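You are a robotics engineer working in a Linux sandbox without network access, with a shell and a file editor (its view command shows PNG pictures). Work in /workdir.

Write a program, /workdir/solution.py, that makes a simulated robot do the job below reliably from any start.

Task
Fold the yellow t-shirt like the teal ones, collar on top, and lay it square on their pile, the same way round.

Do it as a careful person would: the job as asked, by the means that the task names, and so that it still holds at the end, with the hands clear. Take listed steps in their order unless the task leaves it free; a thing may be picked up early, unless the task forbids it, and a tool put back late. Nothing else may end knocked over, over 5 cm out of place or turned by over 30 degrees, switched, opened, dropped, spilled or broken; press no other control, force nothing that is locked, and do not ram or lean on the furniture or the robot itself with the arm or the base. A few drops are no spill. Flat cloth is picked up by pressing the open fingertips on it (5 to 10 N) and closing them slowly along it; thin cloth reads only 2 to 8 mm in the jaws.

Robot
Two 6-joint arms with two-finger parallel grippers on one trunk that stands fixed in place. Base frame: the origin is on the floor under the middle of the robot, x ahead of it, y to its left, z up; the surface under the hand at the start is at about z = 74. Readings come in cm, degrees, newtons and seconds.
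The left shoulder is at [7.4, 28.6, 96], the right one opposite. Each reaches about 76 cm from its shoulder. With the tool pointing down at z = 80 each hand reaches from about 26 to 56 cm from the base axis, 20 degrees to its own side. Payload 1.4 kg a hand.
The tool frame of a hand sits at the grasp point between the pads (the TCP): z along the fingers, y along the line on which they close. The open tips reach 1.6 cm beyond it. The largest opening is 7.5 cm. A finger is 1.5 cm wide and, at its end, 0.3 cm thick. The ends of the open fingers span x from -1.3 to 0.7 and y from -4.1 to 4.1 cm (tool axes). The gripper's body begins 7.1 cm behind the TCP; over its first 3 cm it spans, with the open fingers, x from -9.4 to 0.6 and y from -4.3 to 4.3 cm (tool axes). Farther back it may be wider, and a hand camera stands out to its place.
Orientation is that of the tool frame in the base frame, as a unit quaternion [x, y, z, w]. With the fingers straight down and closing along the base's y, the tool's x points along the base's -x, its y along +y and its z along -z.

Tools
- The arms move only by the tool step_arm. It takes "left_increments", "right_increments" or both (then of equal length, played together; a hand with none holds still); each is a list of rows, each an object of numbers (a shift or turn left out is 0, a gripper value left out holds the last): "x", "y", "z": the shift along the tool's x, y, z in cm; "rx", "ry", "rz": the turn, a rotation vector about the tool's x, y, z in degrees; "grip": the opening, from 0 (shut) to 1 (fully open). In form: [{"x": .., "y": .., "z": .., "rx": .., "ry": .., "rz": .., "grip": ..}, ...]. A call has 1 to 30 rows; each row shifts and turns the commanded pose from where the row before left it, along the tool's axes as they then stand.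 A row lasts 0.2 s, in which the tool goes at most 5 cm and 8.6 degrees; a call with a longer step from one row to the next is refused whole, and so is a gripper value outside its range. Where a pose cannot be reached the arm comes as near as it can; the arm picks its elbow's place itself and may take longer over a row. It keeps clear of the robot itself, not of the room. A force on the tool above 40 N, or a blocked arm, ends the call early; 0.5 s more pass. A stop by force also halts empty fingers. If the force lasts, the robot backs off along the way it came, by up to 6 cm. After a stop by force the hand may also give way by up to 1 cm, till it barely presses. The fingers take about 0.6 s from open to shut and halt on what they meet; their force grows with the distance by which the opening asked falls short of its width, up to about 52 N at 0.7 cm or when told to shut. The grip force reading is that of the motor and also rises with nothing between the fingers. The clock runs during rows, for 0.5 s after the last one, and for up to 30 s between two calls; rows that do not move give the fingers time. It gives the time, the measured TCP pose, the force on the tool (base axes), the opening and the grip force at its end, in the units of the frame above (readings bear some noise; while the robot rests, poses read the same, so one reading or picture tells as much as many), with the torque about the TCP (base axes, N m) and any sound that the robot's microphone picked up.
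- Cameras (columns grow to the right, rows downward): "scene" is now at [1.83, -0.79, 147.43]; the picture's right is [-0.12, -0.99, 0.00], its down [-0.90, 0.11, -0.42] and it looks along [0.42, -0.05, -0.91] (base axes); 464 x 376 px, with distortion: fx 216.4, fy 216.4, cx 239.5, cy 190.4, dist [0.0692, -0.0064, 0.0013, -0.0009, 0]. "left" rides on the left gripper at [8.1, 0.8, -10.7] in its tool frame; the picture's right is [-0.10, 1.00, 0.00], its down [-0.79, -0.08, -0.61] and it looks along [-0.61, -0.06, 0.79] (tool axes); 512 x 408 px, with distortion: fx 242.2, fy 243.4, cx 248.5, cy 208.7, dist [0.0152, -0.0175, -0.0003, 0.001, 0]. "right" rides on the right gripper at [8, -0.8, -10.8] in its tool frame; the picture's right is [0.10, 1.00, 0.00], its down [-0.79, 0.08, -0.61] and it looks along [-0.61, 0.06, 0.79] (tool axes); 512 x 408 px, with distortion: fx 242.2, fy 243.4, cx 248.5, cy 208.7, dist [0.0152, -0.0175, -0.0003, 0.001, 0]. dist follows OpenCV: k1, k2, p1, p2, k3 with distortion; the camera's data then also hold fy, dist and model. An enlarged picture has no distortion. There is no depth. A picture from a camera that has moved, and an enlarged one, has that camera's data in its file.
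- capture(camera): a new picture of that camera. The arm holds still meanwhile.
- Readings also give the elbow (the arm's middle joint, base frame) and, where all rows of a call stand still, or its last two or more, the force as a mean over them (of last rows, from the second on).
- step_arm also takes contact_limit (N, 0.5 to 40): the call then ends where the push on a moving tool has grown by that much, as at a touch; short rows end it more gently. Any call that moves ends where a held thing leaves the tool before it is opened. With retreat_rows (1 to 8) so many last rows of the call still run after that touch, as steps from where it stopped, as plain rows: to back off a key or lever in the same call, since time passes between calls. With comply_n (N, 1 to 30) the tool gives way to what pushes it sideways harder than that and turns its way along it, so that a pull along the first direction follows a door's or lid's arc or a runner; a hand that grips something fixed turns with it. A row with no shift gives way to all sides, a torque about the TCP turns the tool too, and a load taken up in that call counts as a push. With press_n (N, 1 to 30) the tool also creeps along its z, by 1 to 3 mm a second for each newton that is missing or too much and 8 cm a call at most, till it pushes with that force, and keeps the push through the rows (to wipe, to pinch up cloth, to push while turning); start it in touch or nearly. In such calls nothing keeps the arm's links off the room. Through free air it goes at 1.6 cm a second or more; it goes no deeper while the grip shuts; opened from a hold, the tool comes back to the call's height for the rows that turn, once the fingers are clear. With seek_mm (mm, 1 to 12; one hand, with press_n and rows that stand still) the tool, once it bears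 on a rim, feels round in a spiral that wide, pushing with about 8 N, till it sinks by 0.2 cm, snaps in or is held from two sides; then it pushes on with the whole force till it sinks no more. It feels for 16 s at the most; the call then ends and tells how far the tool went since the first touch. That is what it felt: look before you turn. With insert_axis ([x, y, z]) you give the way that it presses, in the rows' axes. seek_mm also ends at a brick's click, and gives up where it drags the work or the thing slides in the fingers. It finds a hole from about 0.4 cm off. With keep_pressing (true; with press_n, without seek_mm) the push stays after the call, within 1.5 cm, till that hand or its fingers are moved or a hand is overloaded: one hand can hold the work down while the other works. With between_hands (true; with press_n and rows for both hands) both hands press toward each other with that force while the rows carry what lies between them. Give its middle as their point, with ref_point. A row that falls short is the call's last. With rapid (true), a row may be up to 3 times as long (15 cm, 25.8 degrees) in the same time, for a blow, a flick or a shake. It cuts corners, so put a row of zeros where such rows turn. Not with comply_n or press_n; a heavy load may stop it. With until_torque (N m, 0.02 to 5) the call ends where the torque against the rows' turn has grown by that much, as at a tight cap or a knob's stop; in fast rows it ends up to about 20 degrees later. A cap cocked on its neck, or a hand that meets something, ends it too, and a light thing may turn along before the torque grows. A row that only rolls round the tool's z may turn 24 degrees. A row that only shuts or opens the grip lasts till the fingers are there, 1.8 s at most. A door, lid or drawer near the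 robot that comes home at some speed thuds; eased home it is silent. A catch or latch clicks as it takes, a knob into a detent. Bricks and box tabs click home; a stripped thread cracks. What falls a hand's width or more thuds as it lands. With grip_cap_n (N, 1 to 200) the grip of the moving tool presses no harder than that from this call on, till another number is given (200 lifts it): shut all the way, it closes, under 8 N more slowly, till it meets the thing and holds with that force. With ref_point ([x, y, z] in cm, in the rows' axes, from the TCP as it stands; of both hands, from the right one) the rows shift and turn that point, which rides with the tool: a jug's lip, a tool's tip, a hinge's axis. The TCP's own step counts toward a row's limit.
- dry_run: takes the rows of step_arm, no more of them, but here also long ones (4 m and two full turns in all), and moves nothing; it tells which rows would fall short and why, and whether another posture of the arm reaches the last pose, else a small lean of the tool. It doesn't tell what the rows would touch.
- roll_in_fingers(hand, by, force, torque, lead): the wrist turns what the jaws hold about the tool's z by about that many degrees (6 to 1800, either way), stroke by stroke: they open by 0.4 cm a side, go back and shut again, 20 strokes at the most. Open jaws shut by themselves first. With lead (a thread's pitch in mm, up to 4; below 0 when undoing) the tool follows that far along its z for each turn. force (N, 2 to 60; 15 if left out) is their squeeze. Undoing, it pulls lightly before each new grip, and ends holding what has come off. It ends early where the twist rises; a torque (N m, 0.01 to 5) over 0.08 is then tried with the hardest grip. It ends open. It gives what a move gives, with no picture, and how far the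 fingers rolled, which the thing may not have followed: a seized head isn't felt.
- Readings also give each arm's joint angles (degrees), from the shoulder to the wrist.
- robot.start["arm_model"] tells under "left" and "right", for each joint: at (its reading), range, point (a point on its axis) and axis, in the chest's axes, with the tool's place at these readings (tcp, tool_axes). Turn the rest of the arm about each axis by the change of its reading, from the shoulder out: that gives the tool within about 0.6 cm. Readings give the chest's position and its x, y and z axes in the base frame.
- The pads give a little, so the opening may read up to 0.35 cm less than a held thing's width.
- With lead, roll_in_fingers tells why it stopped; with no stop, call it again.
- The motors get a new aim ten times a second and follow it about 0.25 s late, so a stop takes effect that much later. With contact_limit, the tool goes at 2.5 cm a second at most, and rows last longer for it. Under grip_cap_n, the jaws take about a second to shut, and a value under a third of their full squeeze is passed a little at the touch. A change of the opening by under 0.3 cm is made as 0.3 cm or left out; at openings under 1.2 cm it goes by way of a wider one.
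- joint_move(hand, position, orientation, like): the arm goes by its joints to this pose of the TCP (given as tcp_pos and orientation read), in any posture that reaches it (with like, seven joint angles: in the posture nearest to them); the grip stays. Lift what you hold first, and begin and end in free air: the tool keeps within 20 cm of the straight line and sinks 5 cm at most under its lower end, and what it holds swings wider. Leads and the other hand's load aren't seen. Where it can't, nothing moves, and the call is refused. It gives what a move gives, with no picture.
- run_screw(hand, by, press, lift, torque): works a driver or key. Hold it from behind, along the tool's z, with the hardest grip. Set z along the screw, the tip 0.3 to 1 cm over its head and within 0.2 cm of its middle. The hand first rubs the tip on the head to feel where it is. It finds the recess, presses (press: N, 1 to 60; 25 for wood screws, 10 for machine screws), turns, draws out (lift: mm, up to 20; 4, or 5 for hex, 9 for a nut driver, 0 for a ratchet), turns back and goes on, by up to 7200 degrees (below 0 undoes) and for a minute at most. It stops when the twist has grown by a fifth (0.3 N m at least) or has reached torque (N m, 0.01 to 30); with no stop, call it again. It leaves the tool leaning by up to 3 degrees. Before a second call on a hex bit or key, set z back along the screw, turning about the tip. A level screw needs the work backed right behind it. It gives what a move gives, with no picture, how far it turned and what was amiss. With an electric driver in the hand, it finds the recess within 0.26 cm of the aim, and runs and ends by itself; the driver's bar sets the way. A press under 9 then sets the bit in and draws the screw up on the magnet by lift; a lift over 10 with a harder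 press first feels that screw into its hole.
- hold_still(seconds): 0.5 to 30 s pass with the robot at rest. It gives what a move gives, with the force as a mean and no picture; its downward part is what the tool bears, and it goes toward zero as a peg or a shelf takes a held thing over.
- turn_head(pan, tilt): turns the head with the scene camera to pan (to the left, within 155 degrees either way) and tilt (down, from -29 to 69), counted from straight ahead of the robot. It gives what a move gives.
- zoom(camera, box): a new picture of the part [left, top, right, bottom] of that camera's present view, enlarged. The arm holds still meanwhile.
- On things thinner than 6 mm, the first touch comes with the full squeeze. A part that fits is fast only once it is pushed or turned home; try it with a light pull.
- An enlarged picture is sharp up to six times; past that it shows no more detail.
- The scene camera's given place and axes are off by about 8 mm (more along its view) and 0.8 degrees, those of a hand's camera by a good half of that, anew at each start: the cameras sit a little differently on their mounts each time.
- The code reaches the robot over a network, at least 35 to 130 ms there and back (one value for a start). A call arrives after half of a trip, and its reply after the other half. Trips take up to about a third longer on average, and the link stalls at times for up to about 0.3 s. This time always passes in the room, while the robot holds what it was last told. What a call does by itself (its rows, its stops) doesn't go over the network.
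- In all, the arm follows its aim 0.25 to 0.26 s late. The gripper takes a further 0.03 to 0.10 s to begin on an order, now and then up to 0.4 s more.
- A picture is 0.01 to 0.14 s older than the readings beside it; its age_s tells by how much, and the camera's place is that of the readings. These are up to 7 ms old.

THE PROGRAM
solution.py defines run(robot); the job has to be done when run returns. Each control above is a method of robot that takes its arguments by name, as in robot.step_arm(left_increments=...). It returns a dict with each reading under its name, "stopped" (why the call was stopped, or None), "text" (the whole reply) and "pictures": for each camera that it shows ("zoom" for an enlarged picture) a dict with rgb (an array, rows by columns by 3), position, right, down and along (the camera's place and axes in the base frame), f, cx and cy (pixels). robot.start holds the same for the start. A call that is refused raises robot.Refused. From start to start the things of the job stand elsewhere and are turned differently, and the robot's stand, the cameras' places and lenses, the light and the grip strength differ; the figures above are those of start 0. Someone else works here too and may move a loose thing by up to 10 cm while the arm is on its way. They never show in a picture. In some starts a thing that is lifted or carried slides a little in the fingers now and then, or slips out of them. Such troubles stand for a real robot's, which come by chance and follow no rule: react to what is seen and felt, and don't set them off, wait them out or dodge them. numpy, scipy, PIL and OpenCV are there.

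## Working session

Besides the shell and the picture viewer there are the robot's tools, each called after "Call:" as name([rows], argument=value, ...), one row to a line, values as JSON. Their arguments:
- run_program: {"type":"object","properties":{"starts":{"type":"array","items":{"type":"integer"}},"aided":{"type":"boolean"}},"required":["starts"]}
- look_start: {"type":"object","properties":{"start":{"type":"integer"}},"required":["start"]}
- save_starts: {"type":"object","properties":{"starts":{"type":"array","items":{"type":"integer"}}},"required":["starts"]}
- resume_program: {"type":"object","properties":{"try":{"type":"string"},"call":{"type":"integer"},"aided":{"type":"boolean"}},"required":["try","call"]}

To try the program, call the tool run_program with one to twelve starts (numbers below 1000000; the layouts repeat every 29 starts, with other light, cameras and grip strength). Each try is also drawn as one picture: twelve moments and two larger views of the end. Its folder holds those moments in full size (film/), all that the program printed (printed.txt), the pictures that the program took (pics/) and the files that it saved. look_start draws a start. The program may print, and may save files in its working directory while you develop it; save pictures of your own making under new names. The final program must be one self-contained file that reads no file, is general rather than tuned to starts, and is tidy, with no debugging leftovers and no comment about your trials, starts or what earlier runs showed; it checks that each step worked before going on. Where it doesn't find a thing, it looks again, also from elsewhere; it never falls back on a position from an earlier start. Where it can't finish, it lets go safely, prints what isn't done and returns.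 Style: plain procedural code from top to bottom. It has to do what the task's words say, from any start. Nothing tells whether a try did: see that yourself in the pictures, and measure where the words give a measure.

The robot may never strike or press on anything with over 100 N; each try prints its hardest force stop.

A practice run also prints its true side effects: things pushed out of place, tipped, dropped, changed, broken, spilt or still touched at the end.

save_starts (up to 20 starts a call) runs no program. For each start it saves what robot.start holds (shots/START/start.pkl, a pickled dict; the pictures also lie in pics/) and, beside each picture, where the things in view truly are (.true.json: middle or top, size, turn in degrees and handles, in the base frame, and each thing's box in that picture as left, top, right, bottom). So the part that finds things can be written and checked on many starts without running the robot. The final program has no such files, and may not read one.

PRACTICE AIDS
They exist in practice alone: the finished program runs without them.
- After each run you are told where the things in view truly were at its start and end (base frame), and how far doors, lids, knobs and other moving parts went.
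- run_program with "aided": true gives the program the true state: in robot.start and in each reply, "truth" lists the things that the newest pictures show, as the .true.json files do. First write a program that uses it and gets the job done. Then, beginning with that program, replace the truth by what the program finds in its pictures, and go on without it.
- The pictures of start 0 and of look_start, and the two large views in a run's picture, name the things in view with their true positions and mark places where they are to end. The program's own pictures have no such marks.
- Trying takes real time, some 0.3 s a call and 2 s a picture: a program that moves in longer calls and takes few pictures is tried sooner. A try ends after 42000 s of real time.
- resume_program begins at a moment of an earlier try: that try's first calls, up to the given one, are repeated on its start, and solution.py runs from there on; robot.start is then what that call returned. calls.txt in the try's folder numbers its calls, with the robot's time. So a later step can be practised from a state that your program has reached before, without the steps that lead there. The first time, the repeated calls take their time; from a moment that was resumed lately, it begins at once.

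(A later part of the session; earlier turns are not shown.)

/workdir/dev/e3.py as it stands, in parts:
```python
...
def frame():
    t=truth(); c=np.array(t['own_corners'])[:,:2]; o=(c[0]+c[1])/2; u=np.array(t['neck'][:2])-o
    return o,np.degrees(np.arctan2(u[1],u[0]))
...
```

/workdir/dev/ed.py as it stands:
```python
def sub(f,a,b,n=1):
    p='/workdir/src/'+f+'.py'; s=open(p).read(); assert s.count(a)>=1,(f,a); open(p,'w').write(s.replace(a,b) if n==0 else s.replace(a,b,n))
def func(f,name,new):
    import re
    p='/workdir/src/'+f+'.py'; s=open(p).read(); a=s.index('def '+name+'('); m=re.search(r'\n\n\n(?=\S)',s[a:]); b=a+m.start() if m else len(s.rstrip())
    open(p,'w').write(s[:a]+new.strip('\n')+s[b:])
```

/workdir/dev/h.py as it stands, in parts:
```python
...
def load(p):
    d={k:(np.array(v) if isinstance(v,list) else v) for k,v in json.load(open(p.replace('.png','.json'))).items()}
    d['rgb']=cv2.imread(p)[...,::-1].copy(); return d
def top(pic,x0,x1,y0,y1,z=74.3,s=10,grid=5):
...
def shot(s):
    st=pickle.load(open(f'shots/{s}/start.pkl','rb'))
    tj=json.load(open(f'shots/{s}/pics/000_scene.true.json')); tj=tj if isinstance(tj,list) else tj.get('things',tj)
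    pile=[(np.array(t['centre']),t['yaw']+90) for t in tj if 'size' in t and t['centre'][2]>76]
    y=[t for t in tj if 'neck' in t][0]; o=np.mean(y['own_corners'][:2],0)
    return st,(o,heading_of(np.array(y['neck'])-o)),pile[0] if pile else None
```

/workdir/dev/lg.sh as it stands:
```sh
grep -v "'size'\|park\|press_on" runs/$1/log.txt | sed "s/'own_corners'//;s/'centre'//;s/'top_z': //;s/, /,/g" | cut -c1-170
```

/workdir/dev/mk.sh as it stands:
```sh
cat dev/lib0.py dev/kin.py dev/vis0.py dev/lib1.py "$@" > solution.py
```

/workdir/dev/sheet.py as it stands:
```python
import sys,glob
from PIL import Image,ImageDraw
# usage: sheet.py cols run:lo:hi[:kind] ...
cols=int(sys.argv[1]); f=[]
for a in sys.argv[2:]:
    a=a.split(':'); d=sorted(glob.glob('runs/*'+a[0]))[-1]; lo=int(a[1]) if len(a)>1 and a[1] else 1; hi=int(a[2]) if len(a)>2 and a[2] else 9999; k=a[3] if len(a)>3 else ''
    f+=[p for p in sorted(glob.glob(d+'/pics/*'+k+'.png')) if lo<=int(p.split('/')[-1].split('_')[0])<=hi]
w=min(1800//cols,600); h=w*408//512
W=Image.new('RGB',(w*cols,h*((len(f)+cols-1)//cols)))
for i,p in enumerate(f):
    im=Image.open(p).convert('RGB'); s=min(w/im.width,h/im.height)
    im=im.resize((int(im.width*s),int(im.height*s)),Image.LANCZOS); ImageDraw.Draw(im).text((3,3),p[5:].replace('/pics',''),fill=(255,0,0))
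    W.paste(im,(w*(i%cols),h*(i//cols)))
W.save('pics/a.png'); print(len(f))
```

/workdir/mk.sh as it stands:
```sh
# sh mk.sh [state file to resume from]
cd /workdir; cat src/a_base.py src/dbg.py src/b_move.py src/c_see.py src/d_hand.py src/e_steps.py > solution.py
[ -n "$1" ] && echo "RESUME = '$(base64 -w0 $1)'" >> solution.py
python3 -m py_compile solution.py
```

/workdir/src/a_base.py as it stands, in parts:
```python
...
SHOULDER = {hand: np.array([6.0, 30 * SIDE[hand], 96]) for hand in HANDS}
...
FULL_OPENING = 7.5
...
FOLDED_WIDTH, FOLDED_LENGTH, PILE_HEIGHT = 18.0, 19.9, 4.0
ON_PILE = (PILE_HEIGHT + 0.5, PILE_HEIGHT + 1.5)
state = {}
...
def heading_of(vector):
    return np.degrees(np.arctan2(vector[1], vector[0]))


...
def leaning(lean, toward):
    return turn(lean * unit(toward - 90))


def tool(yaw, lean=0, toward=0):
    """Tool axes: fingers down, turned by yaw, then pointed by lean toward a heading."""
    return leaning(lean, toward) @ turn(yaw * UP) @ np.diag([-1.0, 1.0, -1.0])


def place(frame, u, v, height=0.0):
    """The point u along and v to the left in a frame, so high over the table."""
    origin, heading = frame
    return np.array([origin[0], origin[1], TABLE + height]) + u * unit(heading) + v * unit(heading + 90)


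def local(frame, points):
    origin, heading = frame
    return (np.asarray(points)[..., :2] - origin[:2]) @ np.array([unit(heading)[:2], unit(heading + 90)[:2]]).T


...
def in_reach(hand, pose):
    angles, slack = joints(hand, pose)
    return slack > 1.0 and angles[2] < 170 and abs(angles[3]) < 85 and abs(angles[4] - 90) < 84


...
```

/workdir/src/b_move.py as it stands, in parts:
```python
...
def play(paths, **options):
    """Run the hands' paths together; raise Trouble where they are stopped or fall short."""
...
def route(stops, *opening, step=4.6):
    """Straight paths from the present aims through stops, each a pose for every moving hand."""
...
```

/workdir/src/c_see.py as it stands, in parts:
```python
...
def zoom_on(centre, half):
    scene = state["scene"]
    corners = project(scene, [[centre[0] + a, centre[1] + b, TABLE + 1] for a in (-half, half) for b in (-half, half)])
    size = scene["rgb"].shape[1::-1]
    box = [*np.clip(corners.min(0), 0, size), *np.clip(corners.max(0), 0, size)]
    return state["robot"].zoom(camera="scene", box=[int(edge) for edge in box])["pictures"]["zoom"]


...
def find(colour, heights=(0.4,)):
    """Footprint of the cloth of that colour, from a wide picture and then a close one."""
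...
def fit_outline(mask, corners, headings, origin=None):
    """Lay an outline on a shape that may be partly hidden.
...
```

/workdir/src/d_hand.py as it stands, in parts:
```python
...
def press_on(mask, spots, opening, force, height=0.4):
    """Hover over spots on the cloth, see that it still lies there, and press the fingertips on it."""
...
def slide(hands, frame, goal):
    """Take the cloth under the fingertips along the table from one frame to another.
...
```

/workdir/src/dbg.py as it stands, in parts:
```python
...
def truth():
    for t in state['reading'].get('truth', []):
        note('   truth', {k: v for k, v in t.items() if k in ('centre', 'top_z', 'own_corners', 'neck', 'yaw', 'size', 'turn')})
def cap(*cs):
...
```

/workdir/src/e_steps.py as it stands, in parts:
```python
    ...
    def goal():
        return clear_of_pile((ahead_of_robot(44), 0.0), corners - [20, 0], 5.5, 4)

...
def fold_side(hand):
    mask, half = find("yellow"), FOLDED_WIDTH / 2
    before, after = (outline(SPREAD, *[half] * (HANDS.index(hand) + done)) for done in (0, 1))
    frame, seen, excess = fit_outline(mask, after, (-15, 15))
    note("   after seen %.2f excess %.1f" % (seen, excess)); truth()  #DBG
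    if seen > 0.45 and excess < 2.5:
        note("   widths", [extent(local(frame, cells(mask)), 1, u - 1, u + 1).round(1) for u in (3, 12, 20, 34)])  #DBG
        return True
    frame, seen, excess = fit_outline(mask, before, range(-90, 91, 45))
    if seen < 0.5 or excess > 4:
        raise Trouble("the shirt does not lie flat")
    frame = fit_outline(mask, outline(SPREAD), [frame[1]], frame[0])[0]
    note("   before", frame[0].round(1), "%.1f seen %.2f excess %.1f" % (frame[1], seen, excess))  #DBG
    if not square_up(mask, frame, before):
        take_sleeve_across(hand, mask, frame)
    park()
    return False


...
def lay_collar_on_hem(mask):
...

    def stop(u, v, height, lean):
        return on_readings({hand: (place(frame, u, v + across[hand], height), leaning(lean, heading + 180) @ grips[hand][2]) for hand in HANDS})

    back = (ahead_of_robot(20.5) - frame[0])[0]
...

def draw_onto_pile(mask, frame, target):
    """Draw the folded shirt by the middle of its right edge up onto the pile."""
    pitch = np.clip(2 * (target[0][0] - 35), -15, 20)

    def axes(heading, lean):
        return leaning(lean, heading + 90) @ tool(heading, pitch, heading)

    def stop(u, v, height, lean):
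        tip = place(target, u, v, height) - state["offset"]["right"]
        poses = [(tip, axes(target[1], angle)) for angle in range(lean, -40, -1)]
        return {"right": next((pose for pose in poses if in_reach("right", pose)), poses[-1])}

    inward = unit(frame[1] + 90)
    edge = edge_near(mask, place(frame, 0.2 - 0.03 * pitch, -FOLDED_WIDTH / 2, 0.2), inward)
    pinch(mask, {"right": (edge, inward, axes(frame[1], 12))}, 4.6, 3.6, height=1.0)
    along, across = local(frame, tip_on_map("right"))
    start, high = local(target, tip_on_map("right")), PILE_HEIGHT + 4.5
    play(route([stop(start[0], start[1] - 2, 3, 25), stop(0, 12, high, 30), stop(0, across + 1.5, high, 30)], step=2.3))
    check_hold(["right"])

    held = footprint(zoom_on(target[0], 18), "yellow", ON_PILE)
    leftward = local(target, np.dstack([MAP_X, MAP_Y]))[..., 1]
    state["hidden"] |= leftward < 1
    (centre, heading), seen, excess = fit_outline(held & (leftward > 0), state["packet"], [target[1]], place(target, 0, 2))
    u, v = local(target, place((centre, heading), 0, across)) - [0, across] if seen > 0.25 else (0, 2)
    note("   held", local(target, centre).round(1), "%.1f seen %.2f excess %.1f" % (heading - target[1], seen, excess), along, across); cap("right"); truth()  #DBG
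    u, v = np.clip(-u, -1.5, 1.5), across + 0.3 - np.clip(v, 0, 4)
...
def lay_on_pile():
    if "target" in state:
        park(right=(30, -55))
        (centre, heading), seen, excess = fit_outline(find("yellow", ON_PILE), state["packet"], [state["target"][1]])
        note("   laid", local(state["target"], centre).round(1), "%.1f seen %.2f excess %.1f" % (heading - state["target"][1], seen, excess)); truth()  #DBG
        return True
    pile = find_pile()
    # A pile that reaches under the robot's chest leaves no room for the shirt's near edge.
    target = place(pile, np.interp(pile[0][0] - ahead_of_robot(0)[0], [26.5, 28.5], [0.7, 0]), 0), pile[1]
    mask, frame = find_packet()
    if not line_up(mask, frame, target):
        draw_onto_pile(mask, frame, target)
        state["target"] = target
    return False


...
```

View /workdir/pics/a.png

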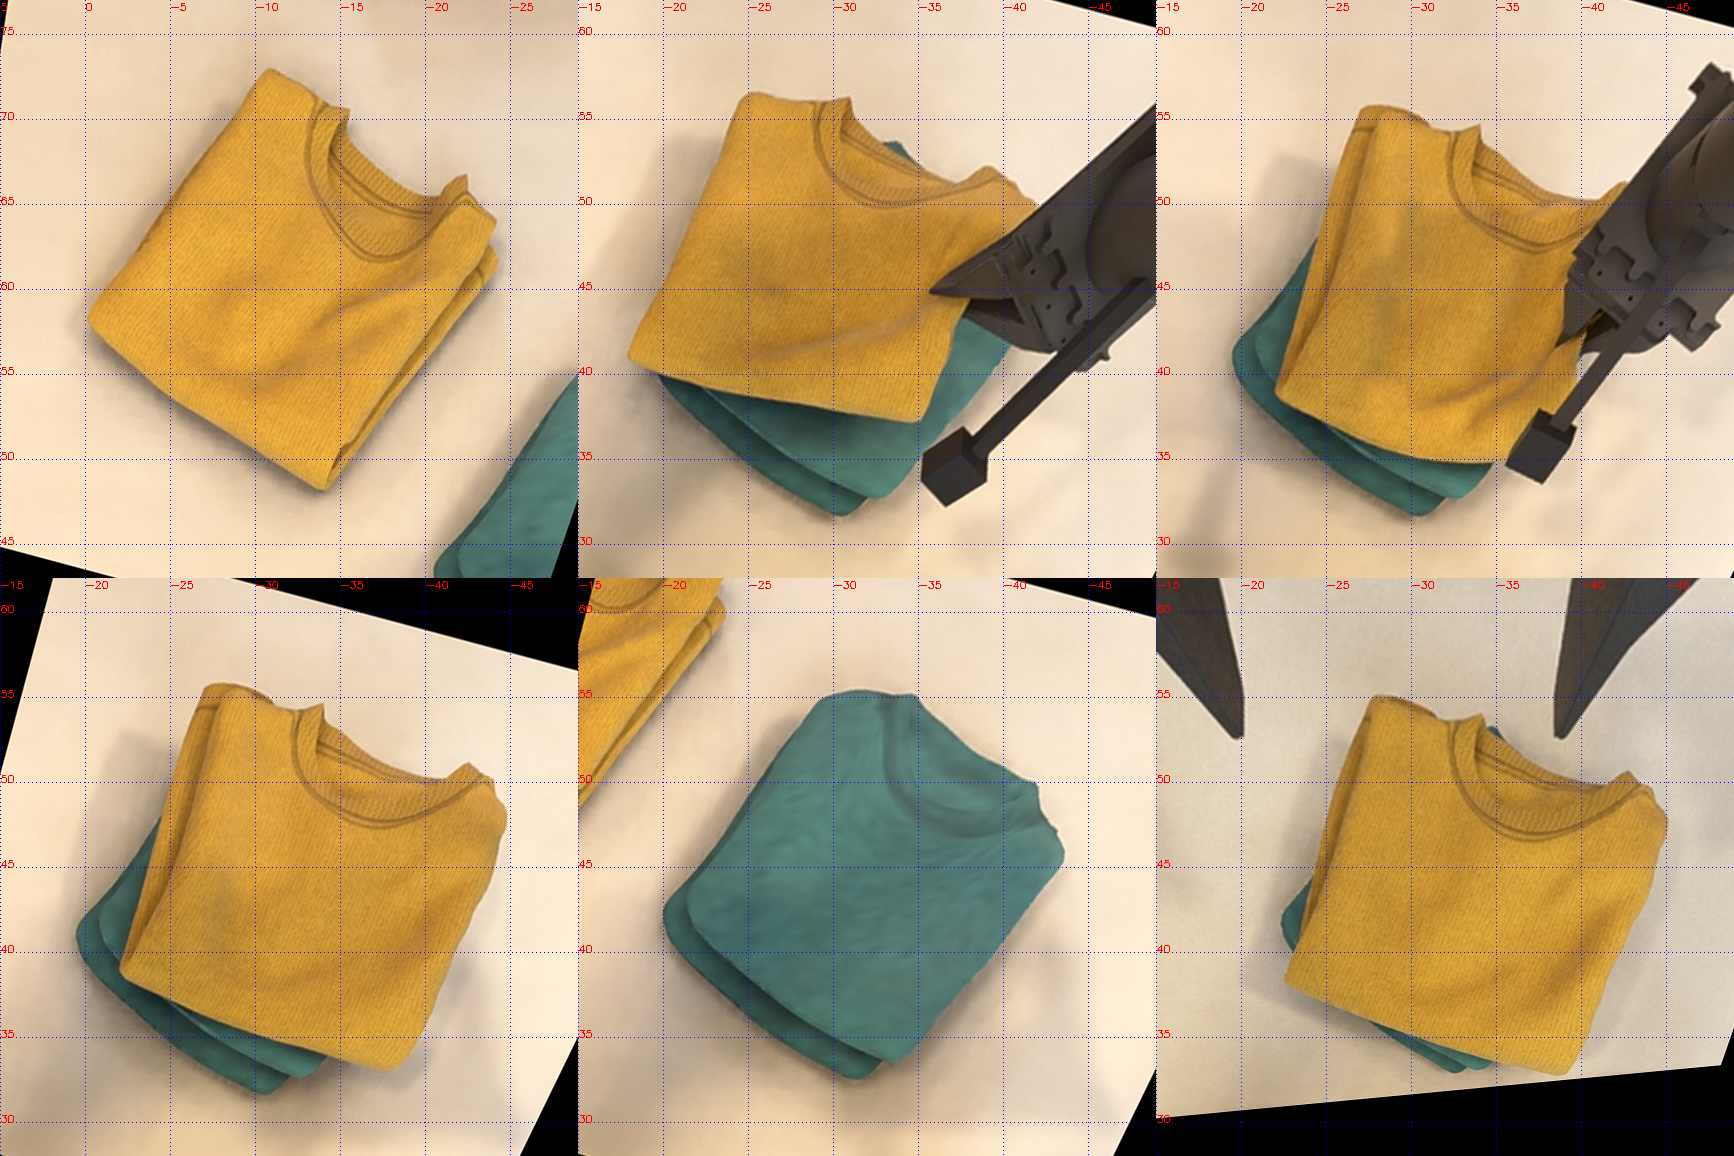

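View /workdir/runs/027_start74/film.png

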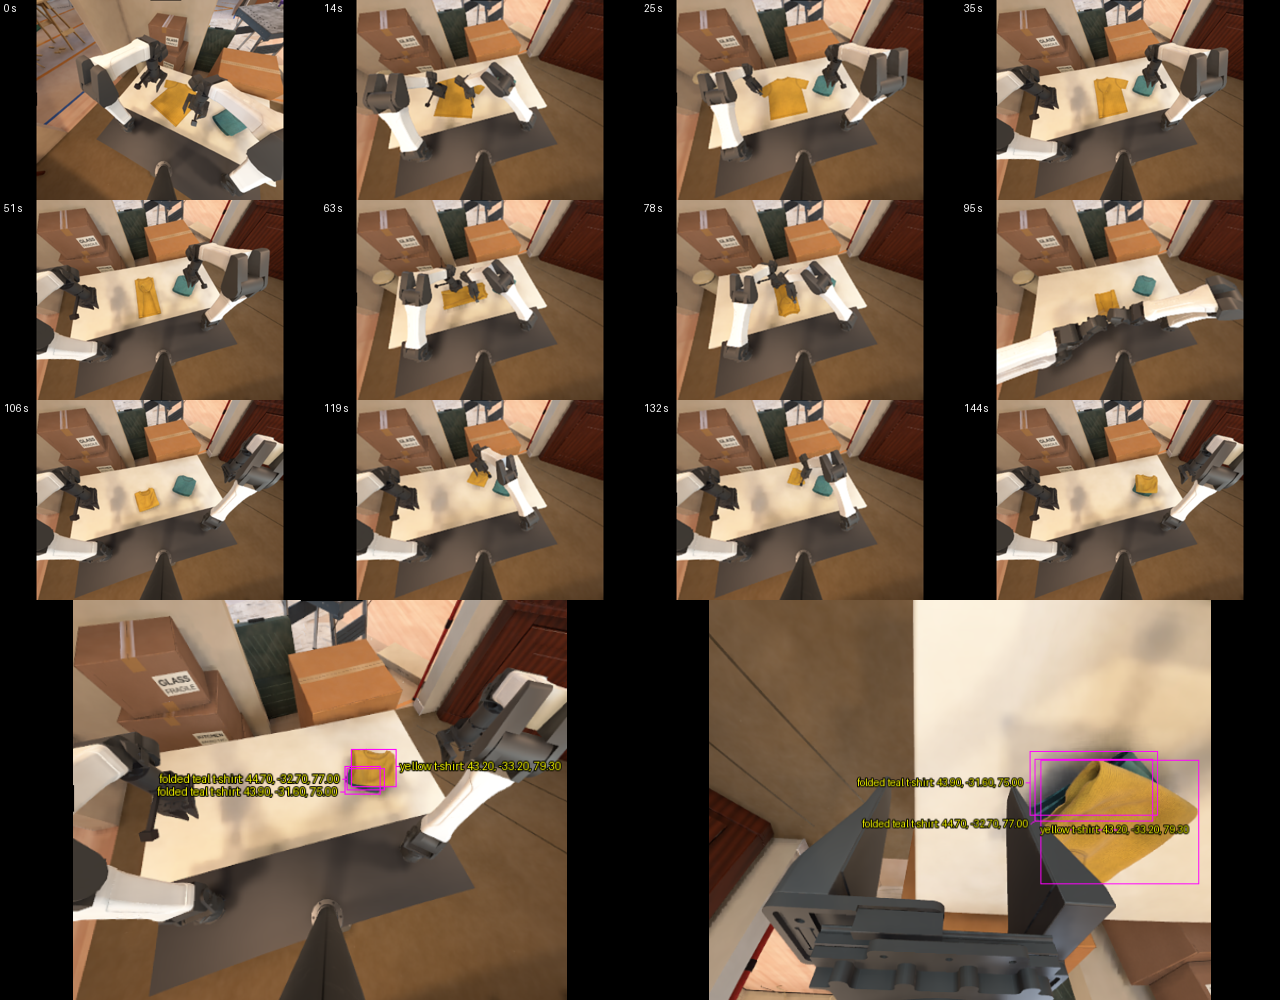

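```bash
cd /workdir; cat dev/ed.py; grep -n "119.4" runs/027_start74/calls.txt | cut -c1-120; cat > dev/e1.py <<'E'
exec(open('/workdir/dev/ed.py').read())
F='src/e_steps.py'
func(F,'line_up','''def push_packet(mask, frame, goal, floor=0.0):
    """Slide the folded shirt under the spread fingertips of the right hand to another frame."""
    yaw = heading_of(goal[0] - SHOULDER["right"]) + frame[1] - goal[1]
    lean = np.interp(frame[0][0], [24, 32, 44, 60], [-18, 0, 0, 25])
    press_on(mask, {"right": (place(frame, -0.3, 0, floor + 0.9), tool(yaw, lean, yaw))}, FULL_OPENING, 4, height=floor + 1)
    state["heading"] = (frame[1] + goal[1]) / 2
    slide(["right"], frame, goal)


def line_up(mask, frame, target):
    """Slide the folded shirt to the left of the pile, in line with it; tells whether it had to be moved."""
    u, v = local(target, frame[0])
    if abs(u) < 1.2 and 23 < v < 28 and abs(frame[1] - target[1]) < 5:
        return False
    push_packet(mask, frame, (place(target, 0, 25), target[1]))
    return True
''')
sub(F,'''        (centre, heading), seen, excess = fit_outline(find("yellow", ON_PILE), state["packet"], [state["target"][1]])
''','''        mask = find("yellow", ON_PILE)
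        (centre, heading), seen, excess = fit_outline(mask, state["packet"], [state["target"][1]])
''')
sub(F,'''seen, excess)); truth()  #DBG
        return True
    pile =''','''seen, excess)); truth()  #DBG
        if state.get("pushed"):
            return True
        state["pushed"] = 1
        push_packet(mask, (centre, heading), state["target"], PILE_HEIGHT)
        return False
    pile =''')
E
python3 dev/e1.py; sh mk.sh runs/027_start74/state_119.4_4.z; tail -75 src/e_steps.py | head -30
```

```text
def sub(f,a,b,n=1):
    p='/workdir/src/'+f+'.py'; s=open(p).read(); assert s.count(a)>=1,(f,a); open(p,'w').write(s.replace(a,b) if n==0 else s.replace(a,b,n))
def func(f,name,new):
    import re
    p='/workdir/src/'+f+'.py'; s=open(p).read(); a=s.index('def '+name+'('); m=re.search(r'\n\n\n(?=\S)',s[a:]); b=a+m.start() if m else len(s.rstrip())
    open(p,'w').write(s[:a]+new.strip('\n')+s[b:])
118:118 119.4 s step_arm
    end = stop(u, v, PILE_HEIGHT + 2.3, 0)
    play(route([stop(u, v + 0.7, high - 0.5, 15), end], step=1.5))
    check_hold(["right"])
    zoom_on(target[0], 18); cap("right"); truth()  #DBG
    stroke_off(end, unit(target[1] - 90), 4.6, ((0.8, 0), (1.8, 0), (2.3, 0.1), (2.8, 0.6), (3.2, 2), (3.2, 5), (2, 8)))
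    cap("right")  #DBG
    play(route([{'right': within_reach('right', place(target, -4, 0, 23), tool(0))}], 7.5)); state['robot'].zoom(camera='right', box=[70, 0, 430, 290])  #DBG


def lay_on_pile():
    if "target" in state:
        park(right=(30, -55))
        (centre, heading), seen, excess = fit_outline(find("yellow", ON_PILE), state["packet"], [state["target"][1]])
        note("   laid", local(state["target"], centre).round(1), "%.1f seen %.2f excess %.1f" % (heading - state["target"][1], seen, excess)); truth()  #DBG
        return True
    pile = find_pile()
    # A pile that reaches under the robot's chest leaves no room for the shirt's near edge.
    target = place(pile, np.interp(pile[0][0] - ahead_of_robot(0)[0], [26.5, 28.5], [0.7, 0]), 0), pile[1]
    mask, frame = find_packet()
    if not line_up(mask, frame, target):
        draw_onto_pile(mask, frame, target)
        state["target"] = target
    return False


# --------------------------------------------------------------------- job


def look_round():
    find_pile()Traceback (most recent call last):
  File "/workdir/dev/e1.py", line 3, in <module>
    func(F,'line_up','''def push_packet(mask, frame, goal, floor=0.0):
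    ~~~~^^^^^^^^^^^^^^^^^^^^^^^^^^^^^^^^^^^^^^^^^^^^^^^^^^^^^^^^^^^^^^
        """Slide the folded shirt under the spread fingertips of the right hand to another frame."""
        ^^^^^^^^^^^^^^^^^^^^^^^^^^^^^^^^^^^^^^^^^^^^^^^^^^^^^^^^^^^^^^^^^^^^^^^^^^^^^^^^^^^^^^^^^^^^
    ...<13 lines>...
        return True
        ^^^^^^^^^^^
    ''')
    ^^^^
  File "<string>", line 5, in func
FileNotFoundError: [Errno 2] No such file or directory: '/workdir/src/src/e_steps.py.py'
```

```bash
cd /workdir; sed -i "s#F='src/e_steps.py'#F='e_steps'#" dev/e1.py; python3 dev/e1.py; sh mk.sh runs/027_start74/state_119.4_4.z; grep -n "push_packet" solution.py
```

```text
725:def push_packet(mask, frame, goal, floor=0.0):
739:    push_packet(mask, frame, (place(target, 0, 25), target[1]))
788:        push_packet(mask, (centre, heading), state["target"], PILE_HEIGHT)
```

Call:
resume_program(try="027_start74", call=118, aided=true)

```text
start 74: the program ran to its end; ended at 156 s after 40 calls; force stops 0; side effects: none; picture: runs/028_start74/film.png
truly, at the start (base frame, cm): yellow t-shirt middle [46.6, 10.5, 74.2], its own corners (two of the hem, then the upper outer ends) [[22.5, 2.7, 74.2], [31.9, 31.3, 74.2], [63.5, 29.2, 74.3], [49.0, -14.5, 74.3]], the middle of its top edge [63.8, 4.9, 74.2], 100% lying open; folded teal t-shirt middle [44.7, -32.7, 77.0], turned -126.0 degrees; folded teal t-shirt middle [43.9, -31.6, 75.0], turned -129.0 degrees
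truly, at the end (base frame, cm): yellow t-shirt middle [43.2, -31.7, 79.3], its own corners (two of the hem, then the upper outer ends) [[54.2, -30.4, 78.9], [48.1, -39.0, 78.7], [46.9, -29.0, 79.3], [46.2, -33.8, 78.5]], the middle of its top edge [50.9, -36.5, 78.9], 29% lying open; folded teal t-shirt middle [44.7, -32.7, 77.0], turned -126.0 degrees; folded teal t-shirt middle [43.9, -31.6, 75.0], turned -129.0 degrees
```

```bash
cd /workdir; ls runs | tail -3; grep -v "'size'" runs/028_start74/log.txt | sed "s/'own_corners'//;s/'centre'//;s/'top_z': //;s/, /,/g" | cut -c1-170; python3 dev/sheet.py 4 028_start74:20
```

```text
027_start74
027_start85
028_start74
== step 4 at 120.5
 1530 123.9 park r [ 30.08 -54.7   91.3 ] err [0.08 0.3  0.3 ] 0.3deg F [-2.0,0.9,-0.9] gap 7.49 0.0 
   pile [ 44.9 -32.3  74. ] -38.0 seen 1.00 excess 0.6
   packet [ 60.4 -12.3  74. ] -36.4 seen 0.93 excess 0.4
   truth {: [59.4,-12.0,75.2],77.6,: [[70.0,-12.8,74.7],[61.9,-22.4,74.7],[63.3,-9.3,75.7],[61.7,-14.8,74.5]],'neck': [66.4,-17.8,74.8]}
 1544 127.9 press_on r [ 54.91 -17.88  79.03] err [-0.06  0.07  0.33] 0.5deg F [-0.6,-1.0,0.9] gap 4.59 0.0 
   locate right [ 0.65 -0.19 -0.21 -0.44  0.97 -0.23] share 0.94 249 [0.36 0.15 0.26]
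 1560 129.6 press_on r [ 55.21 -17.74  75.07] err [0.15 0.01 0.24] 0.1deg F [1.6,0.4,0.4] gap 4.59 0.1 
 1589 130.8 press_on r [ 55.29 -17.85  74.61] err [ 0.23 -0.09 -0.22] 0.6deg F [-4.1,-0.8,8.0] gap 4.59 0.1 
 1659 133.2 pinch r [ 57.52 -15.95  74.81] err [ 0.76 -0.01  0.78] 1.7deg F [-2.1,-2.4,7.4] gap 0.6 38.0 
 1753 136.4 draw_onto_pile r [ 42.39 -34.59  82.6 ] err [-0.07 -0.2   0.1 ] 0.5deg F [1.5,-0.5,-1.0] gap 0.59 36.9 
   held [-1.4  2.3] 17.6 seen 0.40 excess 0.3 0.5205105544645631 -4.386489767810114
   truth {: [45.1,-29.2,80.1],85.3,: [[55.9,-28.4,77.4],[48.8,-36.4,78.8],[48.5,-26.3,79.3],[48.1,-31.4,79.1]],'neck': [52.3,-34.3,79.0]}
 1800 138.2 draw_onto_pile r [ 40.59 -37.13  80.3 ] err [ 0.38  0.23 -0.  ] 1.2deg F [-1.2,0.9,0.2] gap 0.59 36.8 
   truth {: [43.3,-31.5,79.5],83.4,: [[54.2,-30.3,79.1],[47.8,-38.7,78.5],[46.5,-28.6,79.1],[46.2,-33.8,78.5]],'neck': [50.9,-36.2,79.0]}
 1849 140.3 stroke_off r [ 38.72 -38.71  88.51] err [-0.25  0.22  0.21] 0.6deg F [-1.0,-0.3,-1.2] gap 4.58 0.0 
 1858 142.2 draw_onto_pile r [ 41.7  -30.05  97.01] err [-0.03 -0.2   0.01] 0.4deg F [-2.6,-0.1,-1.2] gap 7.47 0.1 
== step 4 at 142.2
 1864 144.5 park r [ 30.   -55.23  90.86] err [-0.   -0.23 -0.14] 0.5deg F [-0.6,0.3,-1.0] gap 7.47 0.0 
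   laid [-0.7 -0.2] 13.9 seen 0.84 excess 1.4
   truth {: [43.1,-31.6,79.4],82.2,: [[54.2,-30.3,79.1],[48.0,-38.8,78.7],[46.5,-28.6,79.1],[46.2,-33.8,78.5]],'neck': [51.0,-36.3,79.0]}
 1872 147.0 press_on r [ 43.1  -31.74  83.31] err [-0.14 -0.04 -0.09] 0.3deg F [0.4,-0.2,0.6] gap 7.47 0.0 
   locate right [ 0.6  -0.23  0.09  2.03  0.31  0.38] share 1.00 183 [0.32 0.22 0.23]
 1889 148.7 press_on r [ 43.42 -31.6   79.52] err [0.13 0.05 0.32] 0.1deg F [-1.2,0.3,1.5] gap 7.47 0.1 
 1920 149.9 press_on r [ 43.42 -31.58  79.05] err [ 0.06  0.05 -0.31] 0.1deg F [0.4,-0.5,2.0] gap 7.47 0.1 
 1956 151.1 press_on r [ 43.39 -31.62  78.83] err [ 0.03  0.01 -0.08] 0.1deg F [-0.6,0.0,3.0] gap 7.47 0.0 
 2004 152.5 slide r [ 44.05 -31.77  78.85] err [-0.15  0.14 -0.02] 0.7deg F [1.6,-0.3,2.8] gap 7.47 0.1 
 2036 153.6 slide r [ 44.11 -32.81  83.07] err [-0.09  0.09 -0.08] 0.2deg F [-1.0,-0.3,-1.3] gap 7.47 0.1 
== step 4 at 153.6
 2044 155.5 park r [ 30.27 -55.12  90.86] err [ 0.27 -0.12 -0.14] 0.3deg F [-1.2,0.9,0.4] gap 7.47 0.0 
   laid [-1.2  0.5] 18.6 seen 0.85 excess 0.5
   truth {: [43.2,-31.7,79.3],82.0,: [[54.2,-30.4,78.9],[48.1,-39.0,78.7],[46.9,-29.0,79.3],[46.2,-33.8,78.5]],'neck': [50.9,-36.5,78.9]}
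22
```

View /workdir/pics/a.png

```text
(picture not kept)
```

```bash
cd /workdir; cat > dev/t1.py <<'E'
exec(open('/workdir/dev/h.py').read())
r='runs/028_start74/pics/'
ims=[]
for n,z,c in ((147,75,(58,-12)),(150,75,(58,-12)),(153,75,(58,-12))):
    p=load(r+'%d_right.png'%n); ims.append(top(p,c[0]-15,c[0]+15,c[1]-15,c[1]+15,z,s=15))
cv2.imwrite('pics/a.png',np.hstack(ims[:3])[...,::-1])
E
python3 dev/t1.py; for r in runs/0*; do echo $r $(grep -o "^def [a-z_]*" $r/solution.py | cut -c5- | tail -7 | tr '\n' ' '); done
```

```text
runs/002_start1
runs/004_start0 run
runs/005_start0 move shift grip zoom cap truth run
runs/006_start12 dry pinch slerp arc plan sidefold run
runs/006_start19 dry pinch slerp arc plan sidefold run
runs/006_start27 dry pinch slerp arc plan sidefold run
runs/007_start16 frame away slide sidefold half run
runs/007_start21 frame away slide sidefold half run
runs/008_start19 rows_of dry pinch slerp arc ok run
runs/009_start12 away slide sidefold half main run
runs/009_start19 away slide sidefold half main run
runs/010_start12 mount_error rim_pixels locate_hand on_readings pinch fold_in_half run
runs/011_start12 rim_pixels locate_hand on_readings pinch probe carry run
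runs/012_start12 mount_error rim_pixels locate_hand on_readings pinch carry run
runs/013_start12 rim_pixels locate_hand on_readings pinch finalview carry run
runs/014_start12 locate_hand on_readings pinch finalview drag run carry
runs/015_start12 locate_hand on_readings pinch finalview drag run carry
runs/016_start12 pinch finalview drag run spin fold_in_half carry
runs/017_start12 finalview drag run slide spin fold_in_half carry
runs/018_start12 finalview drag run slide spin fold_in_half carry
runs/019_start12 finalview drag run slide spin fold_in_half carry
runs/020_start12 on_readings pinch finalview drag run fold_in_half carry
runs/023_start26 fold_in_half find_packet line_up lay_on_pile look_round let_go run
runs/023_start6 fold_in_half find_packet line_up lay_on_pile look_round let_go run
runs/024_start21 find_packet line_up draw_onto_pile lay_on_pile look_round let_go run
runs/024_start6 find_packet line_up draw_onto_pile lay_on_pile look_round let_go run
runs/025_start6 find_packet line_up draw_onto_pile lay_on_pile look_round let_go run
runs/026_start6 find_packet line_up draw_onto_pile lay_on_pile look_round let_go run
runs/027_start74 find_packet line_up draw_onto_pile lay_on_pile look_round let_go run
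runs/027_start85 find_packet line_up draw_onto_pile lay_on_pile look_round let_go run
runs/028_start74 push_packet line_up draw_onto_pile lay_on_pile look_round let_go rungrep: runs/002_start1/solution.py: No such file or directory
```

View /workdir/pics/a.png

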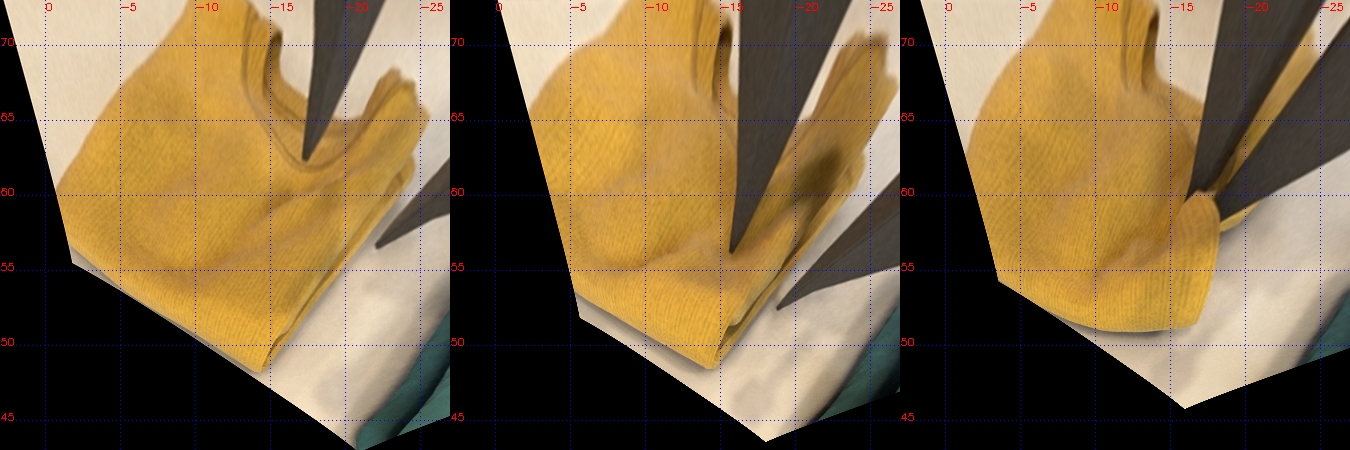

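```bash
cd /workdir; for r in 012 013; do sed -n '/^def carry/,/^def run/p' runs/${r}_start12/solution.py | cut -c1-170; done; python3 dev/sheet.py 6 011_start12:1:999:zoom 012_start12:1:999:zoom 013_start12:1:999:zoom
```

```text
def carry():
    mask = shirt_map([44, 0], 18)
    frame, length, width = square_frame(mask, 0); heading=frame[1]
    pile=(np.array([32.2,-47.7]),4.0)
    play(route([{'left':(np.array([42,26,86.]),tool(-90,0,-90))}]))
    inward=unit(heading+90)
    pinch(mask, {'right':(place(frame,9,-width/2,.2),inward,tool(heading,9,heading+90))}, opening=4.6, bite=3.7, height=0.8)
    cap('left')
    p,R=state['aim']['right']
    play(route([{'right':(p+7*UP+inward,R)}],step=2.5)); zoom_on([46,0],18); cap(*HANDS)
    play(route([{'right':within_reach('right',p+22*UP+inward*2-[3,0,0],tool(heading))}],step=2.5))
    zoom_on([50,0],25); cap(*HANDS); truth()
    T=lambda lean: tool(pile[1],lean,pile[1]-90)
    P=lambda v,z,lean: {'right':within_reach('right',place(pile,-1,v,z),T(lean))}
    play(route([P(20,22,0),P(-14,22,15)],step=3))
    zoom_on([40,-60],28); cap('right'); truth()
    paths=route([P(-13,19,15),P(-8,18,20),P(-1,12,30)],step=2)
    play(paths); zoom_on([36,-48],20); cap('right'); truth()
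    paths=route([P(3.5,8,40),P(6.5,5.5,45)],step=1.5)
    feasible(paths)
    play(paths); zoom_on([36,-48],20); cap('right'); truth()
    p,R=state['aim']['right']; d=unit(pile[1]+90)
    play({'right':[(p+a*d+b*UP,R,3.0) for a,b in ((.1,.2),(.2,.4),(1,.4),(2,.4),(3,.4),(4,.5),(6,2),(8,5))]})
    cap('right')
    play(route([{'right':(np.array([34,2,84.]),tool(0,20,60))}],step=4.6))
    zoom_on([33,-48],15); truth()
    play(route([{'right':within_reach('right',place(pile,12,0,16),tool(0))}],step=4.6)); cap('right')
def run(robot):
def carry():
    mask = shirt_map([44, 0], 18)
    frame, length, width = square_frame(mask, 0); heading=frame[1]
    pile=(np.array([32.2,-47.7]),4.0)
    inward=unit(heading-90)
    R=within_reach('right',place(frame,9,width/2,4.5),tool(heading,9,heading-90))[1]
    note(R)
    pinch(mask, {'right':(place(frame,9.5,width/2,.2),inward,R)}, opening=4.6, bite=3.7, height=0.8)
    p,R=state['aim']['right']
    r=14
    stops=[{'right':within_reach('right',p+inward*r*(1-np.cos(a))+UP*r*np.sin(a),tool(heading,-9+24*a,heading+90))} for a in np.radians([15,30,45,60,75,90])]
    stops+=[{'right':within_reach('right',p+inward*a+UP*b,tool(heading,c,heading+90))} for a,b,c in ((r+4,r,35),(r+11,11,45),(r+15,9,45))]
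    paths=route(stops,step=4); feasible(paths); play(paths)
    zoom_on([44,-18],18); cap('right'); truth()
    P=lambda v,z,lean: {'right':within_reach('right',place(pile,-.5,v,z),tool(pile[1],lean,pile[1]+90))}
    paths=route([P(12,9,45),P(3,8.5,45)],step=2.5); feasible(paths); play(paths)
    zoom_on([36,-40],20); cap('right'); truth()
    paths=route([P(-4,7,45),P(-6,5.5,45)],step=2); feasible(paths); play(paths)
    zoom_on([36,-48],20); cap('right'); truth()
    p,R=state['aim']['right']; d=unit(pile[1]-90)
    play({'right':[(*within_reach('right',p+a*d+b*UP,R),3.0) for a,b in ((.1,.2),(.2,.4),(1,.4),(2,.4),(3,.4),(4,.5),(5.5,2),(6,5),(6,8))]})
    cap('right')
    finalview(pile)
def run(robot):
18
```

View /workdir/pics/a.png

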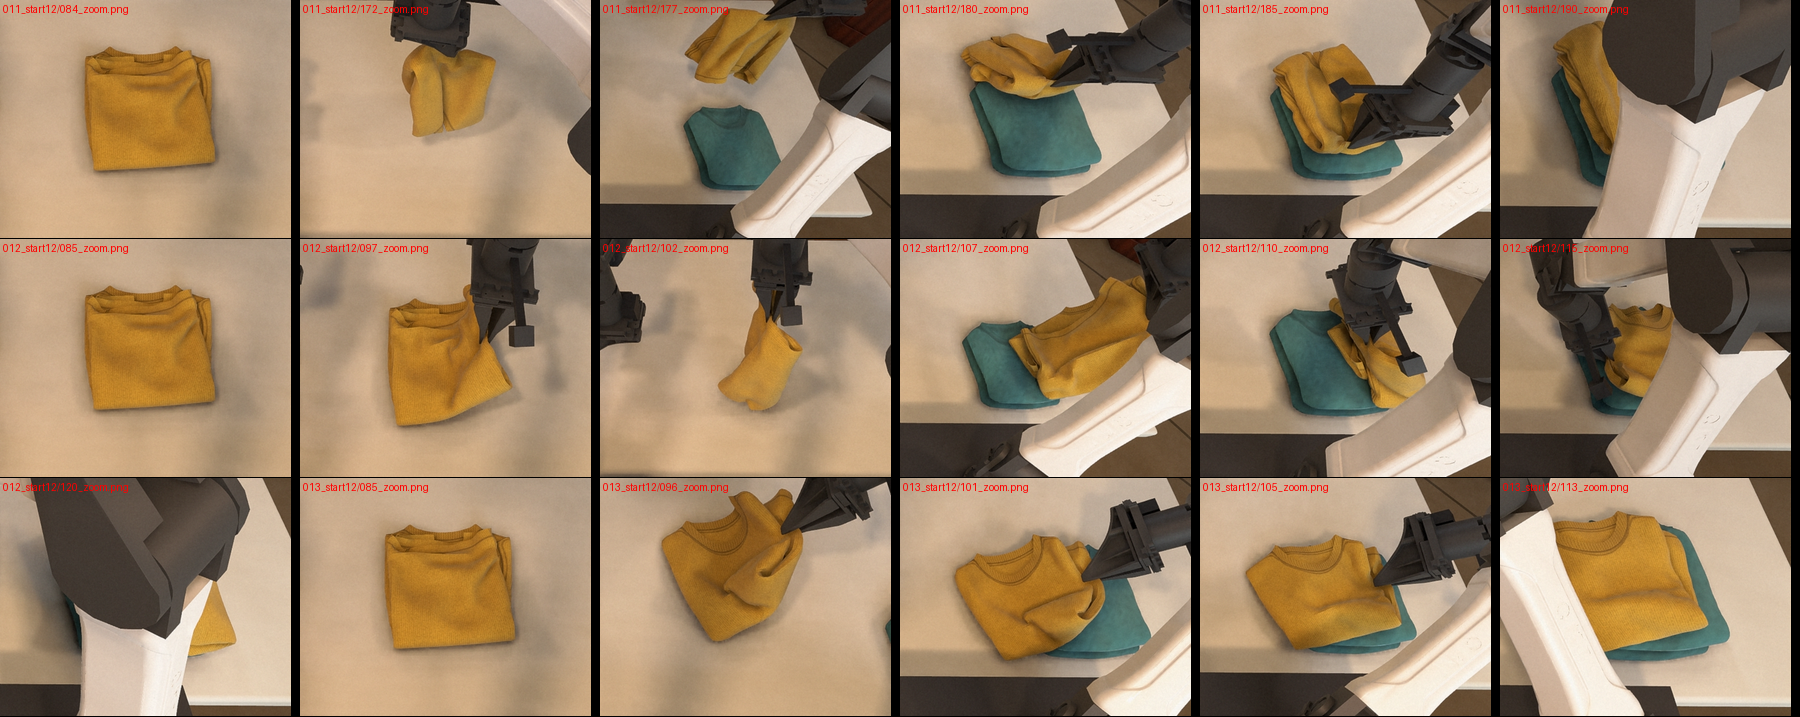

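```bash
cd /workdir; cat > dev/t2.py <<'E'
exec(open('/workdir/dev/h.py').read())
out=[]
for s in range(29):
    for k in (s,s+29,s+58):
        try: st,f,p=shot(k)
        except Exception: p=None
        if p: break
    if not p: continue
    for v in np.arange(6,25,1.):
        e=place(p,0,v,6); az=heading_of(e-SHOULDER['left'])
        ok=[l for l in range(0,80,2) if in_reach('left',(e,leaning(l,az)@tool(p[1])))]
        if ok: break
    out.append('%d:(%.0f,%.0f,%.0f) v%.0f l%d'%(s,*p[0][:2],p[1],v,ok[0] if ok else -1))
print('  '.join(out))
E
python3 dev/t2.py
cp src/e_steps.py old/e_steps_v2.py
cat > dev/e1.py <<'E'
exec(open('/workdir/dev/ed.py').read())
F='e_steps'
sub(F,'''    play(route([stop(start[0], start[1] - 2, 3, 25), stop(0, 12, high, 30), stop(0, across + 1.5, high, 30)], step=2.3))
''','''    zoom_on(place(target, 0, 14), 24); truth()
    for s in (stop(start[0], start[1] - 2, 3, 25), stop(0, 12, high, 30), stop(0, 12, high, 30, TWIST), stop(0, 7, high, 30, TWIST), stop(0, 2, high, 30, TWIST), stop(0, across + 1.5, high, 30, TWIST)):
        play(route([s], step=2.3)); zoom_on(place(target, 0, 14), 24); truth()
''')
sub(F,'''    def stop(u, v, height, lean):
        tip = place(target, u, v, height) - state["offset"]["right"]
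        poses = [(tip, axes(target[1], angle))''','''    def stop(u, v, height, lean, twist=0):
        tip = place(target, u, v, height) - state["offset"]["right"]
        poses = [(tip, axes(target[1] + twist, angle))''')
sub(F,'if state.get("pushed"):','if True:')
sub(F,'def draw_onto_pile','TWIST = -25\ndef draw_onto_pile')
E
python3 dev/e1.py; sh mk.sh runs/027_start74/state_119.4_4.z
```

```text
0:(32,-46,-32) v7 l76  1:(42,-40,-10) v6 l62  2:(36,-46,-16) v7 l76  3:(34,-38,-21) v6 l48  4:(33,-35,-2) v6 l36  5:(31,-44,-2) v6 l58  6:(44,-46,29) v10 l66  7:(34,-34,7) v6 l32  8:(46,-34,-15) v6 l56  9:(37,-34,-6) v6 l40  10:(26,-50,1) v6 l76  11:(49,-39,-3) v6 l74  12:(32,-48,4) v6 l76  13:(38,-48,30) v9 l64  14:(28,-55,5) v12 l72  15:(38,-51,-8) v13 l76  16:(45,-33,-36) v6 l58  17:(31,-40,-6) v6 l46  18:(41,-35,2) v6 l44  19:(39,-50,13) v11 l70  20:(38,-56,-30) v24 l-1  21:(29,-52,5) v9 l70  22:(27,-40,-5) v6 l40  23:(27,-43,-3) v6 l48  24:(32,-41,5) v6 l46  25:(45,-41,17) v6 l66  26:(26,-29,3) v6 l14  27:(41,-45,38) v7 l64  28:(30,-46,-26) v6 l72
```

Call:
resume_program(try="027_start74", call=118, aided=true)

```text
start 74: the program ran to its end; ended at 150 s after 39 calls; force stops 0; side effects: none; picture: runs/029_start74/film.png
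truly, at the start (base frame, cm): yellow t-shirt middle [46.6, 10.5, 74.2], its own corners (two of the hem, then the upper outer ends) [[22.5, 2.7, 74.2], [31.9, 31.3, 74.2], [63.5, 29.2, 74.3], [49.0, -14.5, 74.3]], the middle of its top edge [63.8, 4.9, 74.2], 100% lying open; folded teal t-shirt middle [44.7, -32.7, 77.0], turned -126.0 degrees; folded teal t-shirt middle [43.9, -31.6, 75.0], turned -129.0 degrees
truly, at the end (base frame, cm): yellow t-shirt middle [43.5, -33.5, 79.3], its own corners (two of the hem, then the upper outer ends) [[54.4, -32.6, 78.3], [47.2, -39.3, 79.4], [47.3, -31.0, 79.2], [46.4, -35.8, 78.9]], the middle of its top edge [50.8, -38.6, 78.3], 28% lying open; folded teal t-shirt middle [42.9, -35.4, 77.0], turned -126.0 degrees; folded teal t-shirt middle [43.0, -32.9, 75.0], turned -128.0 degrees
```

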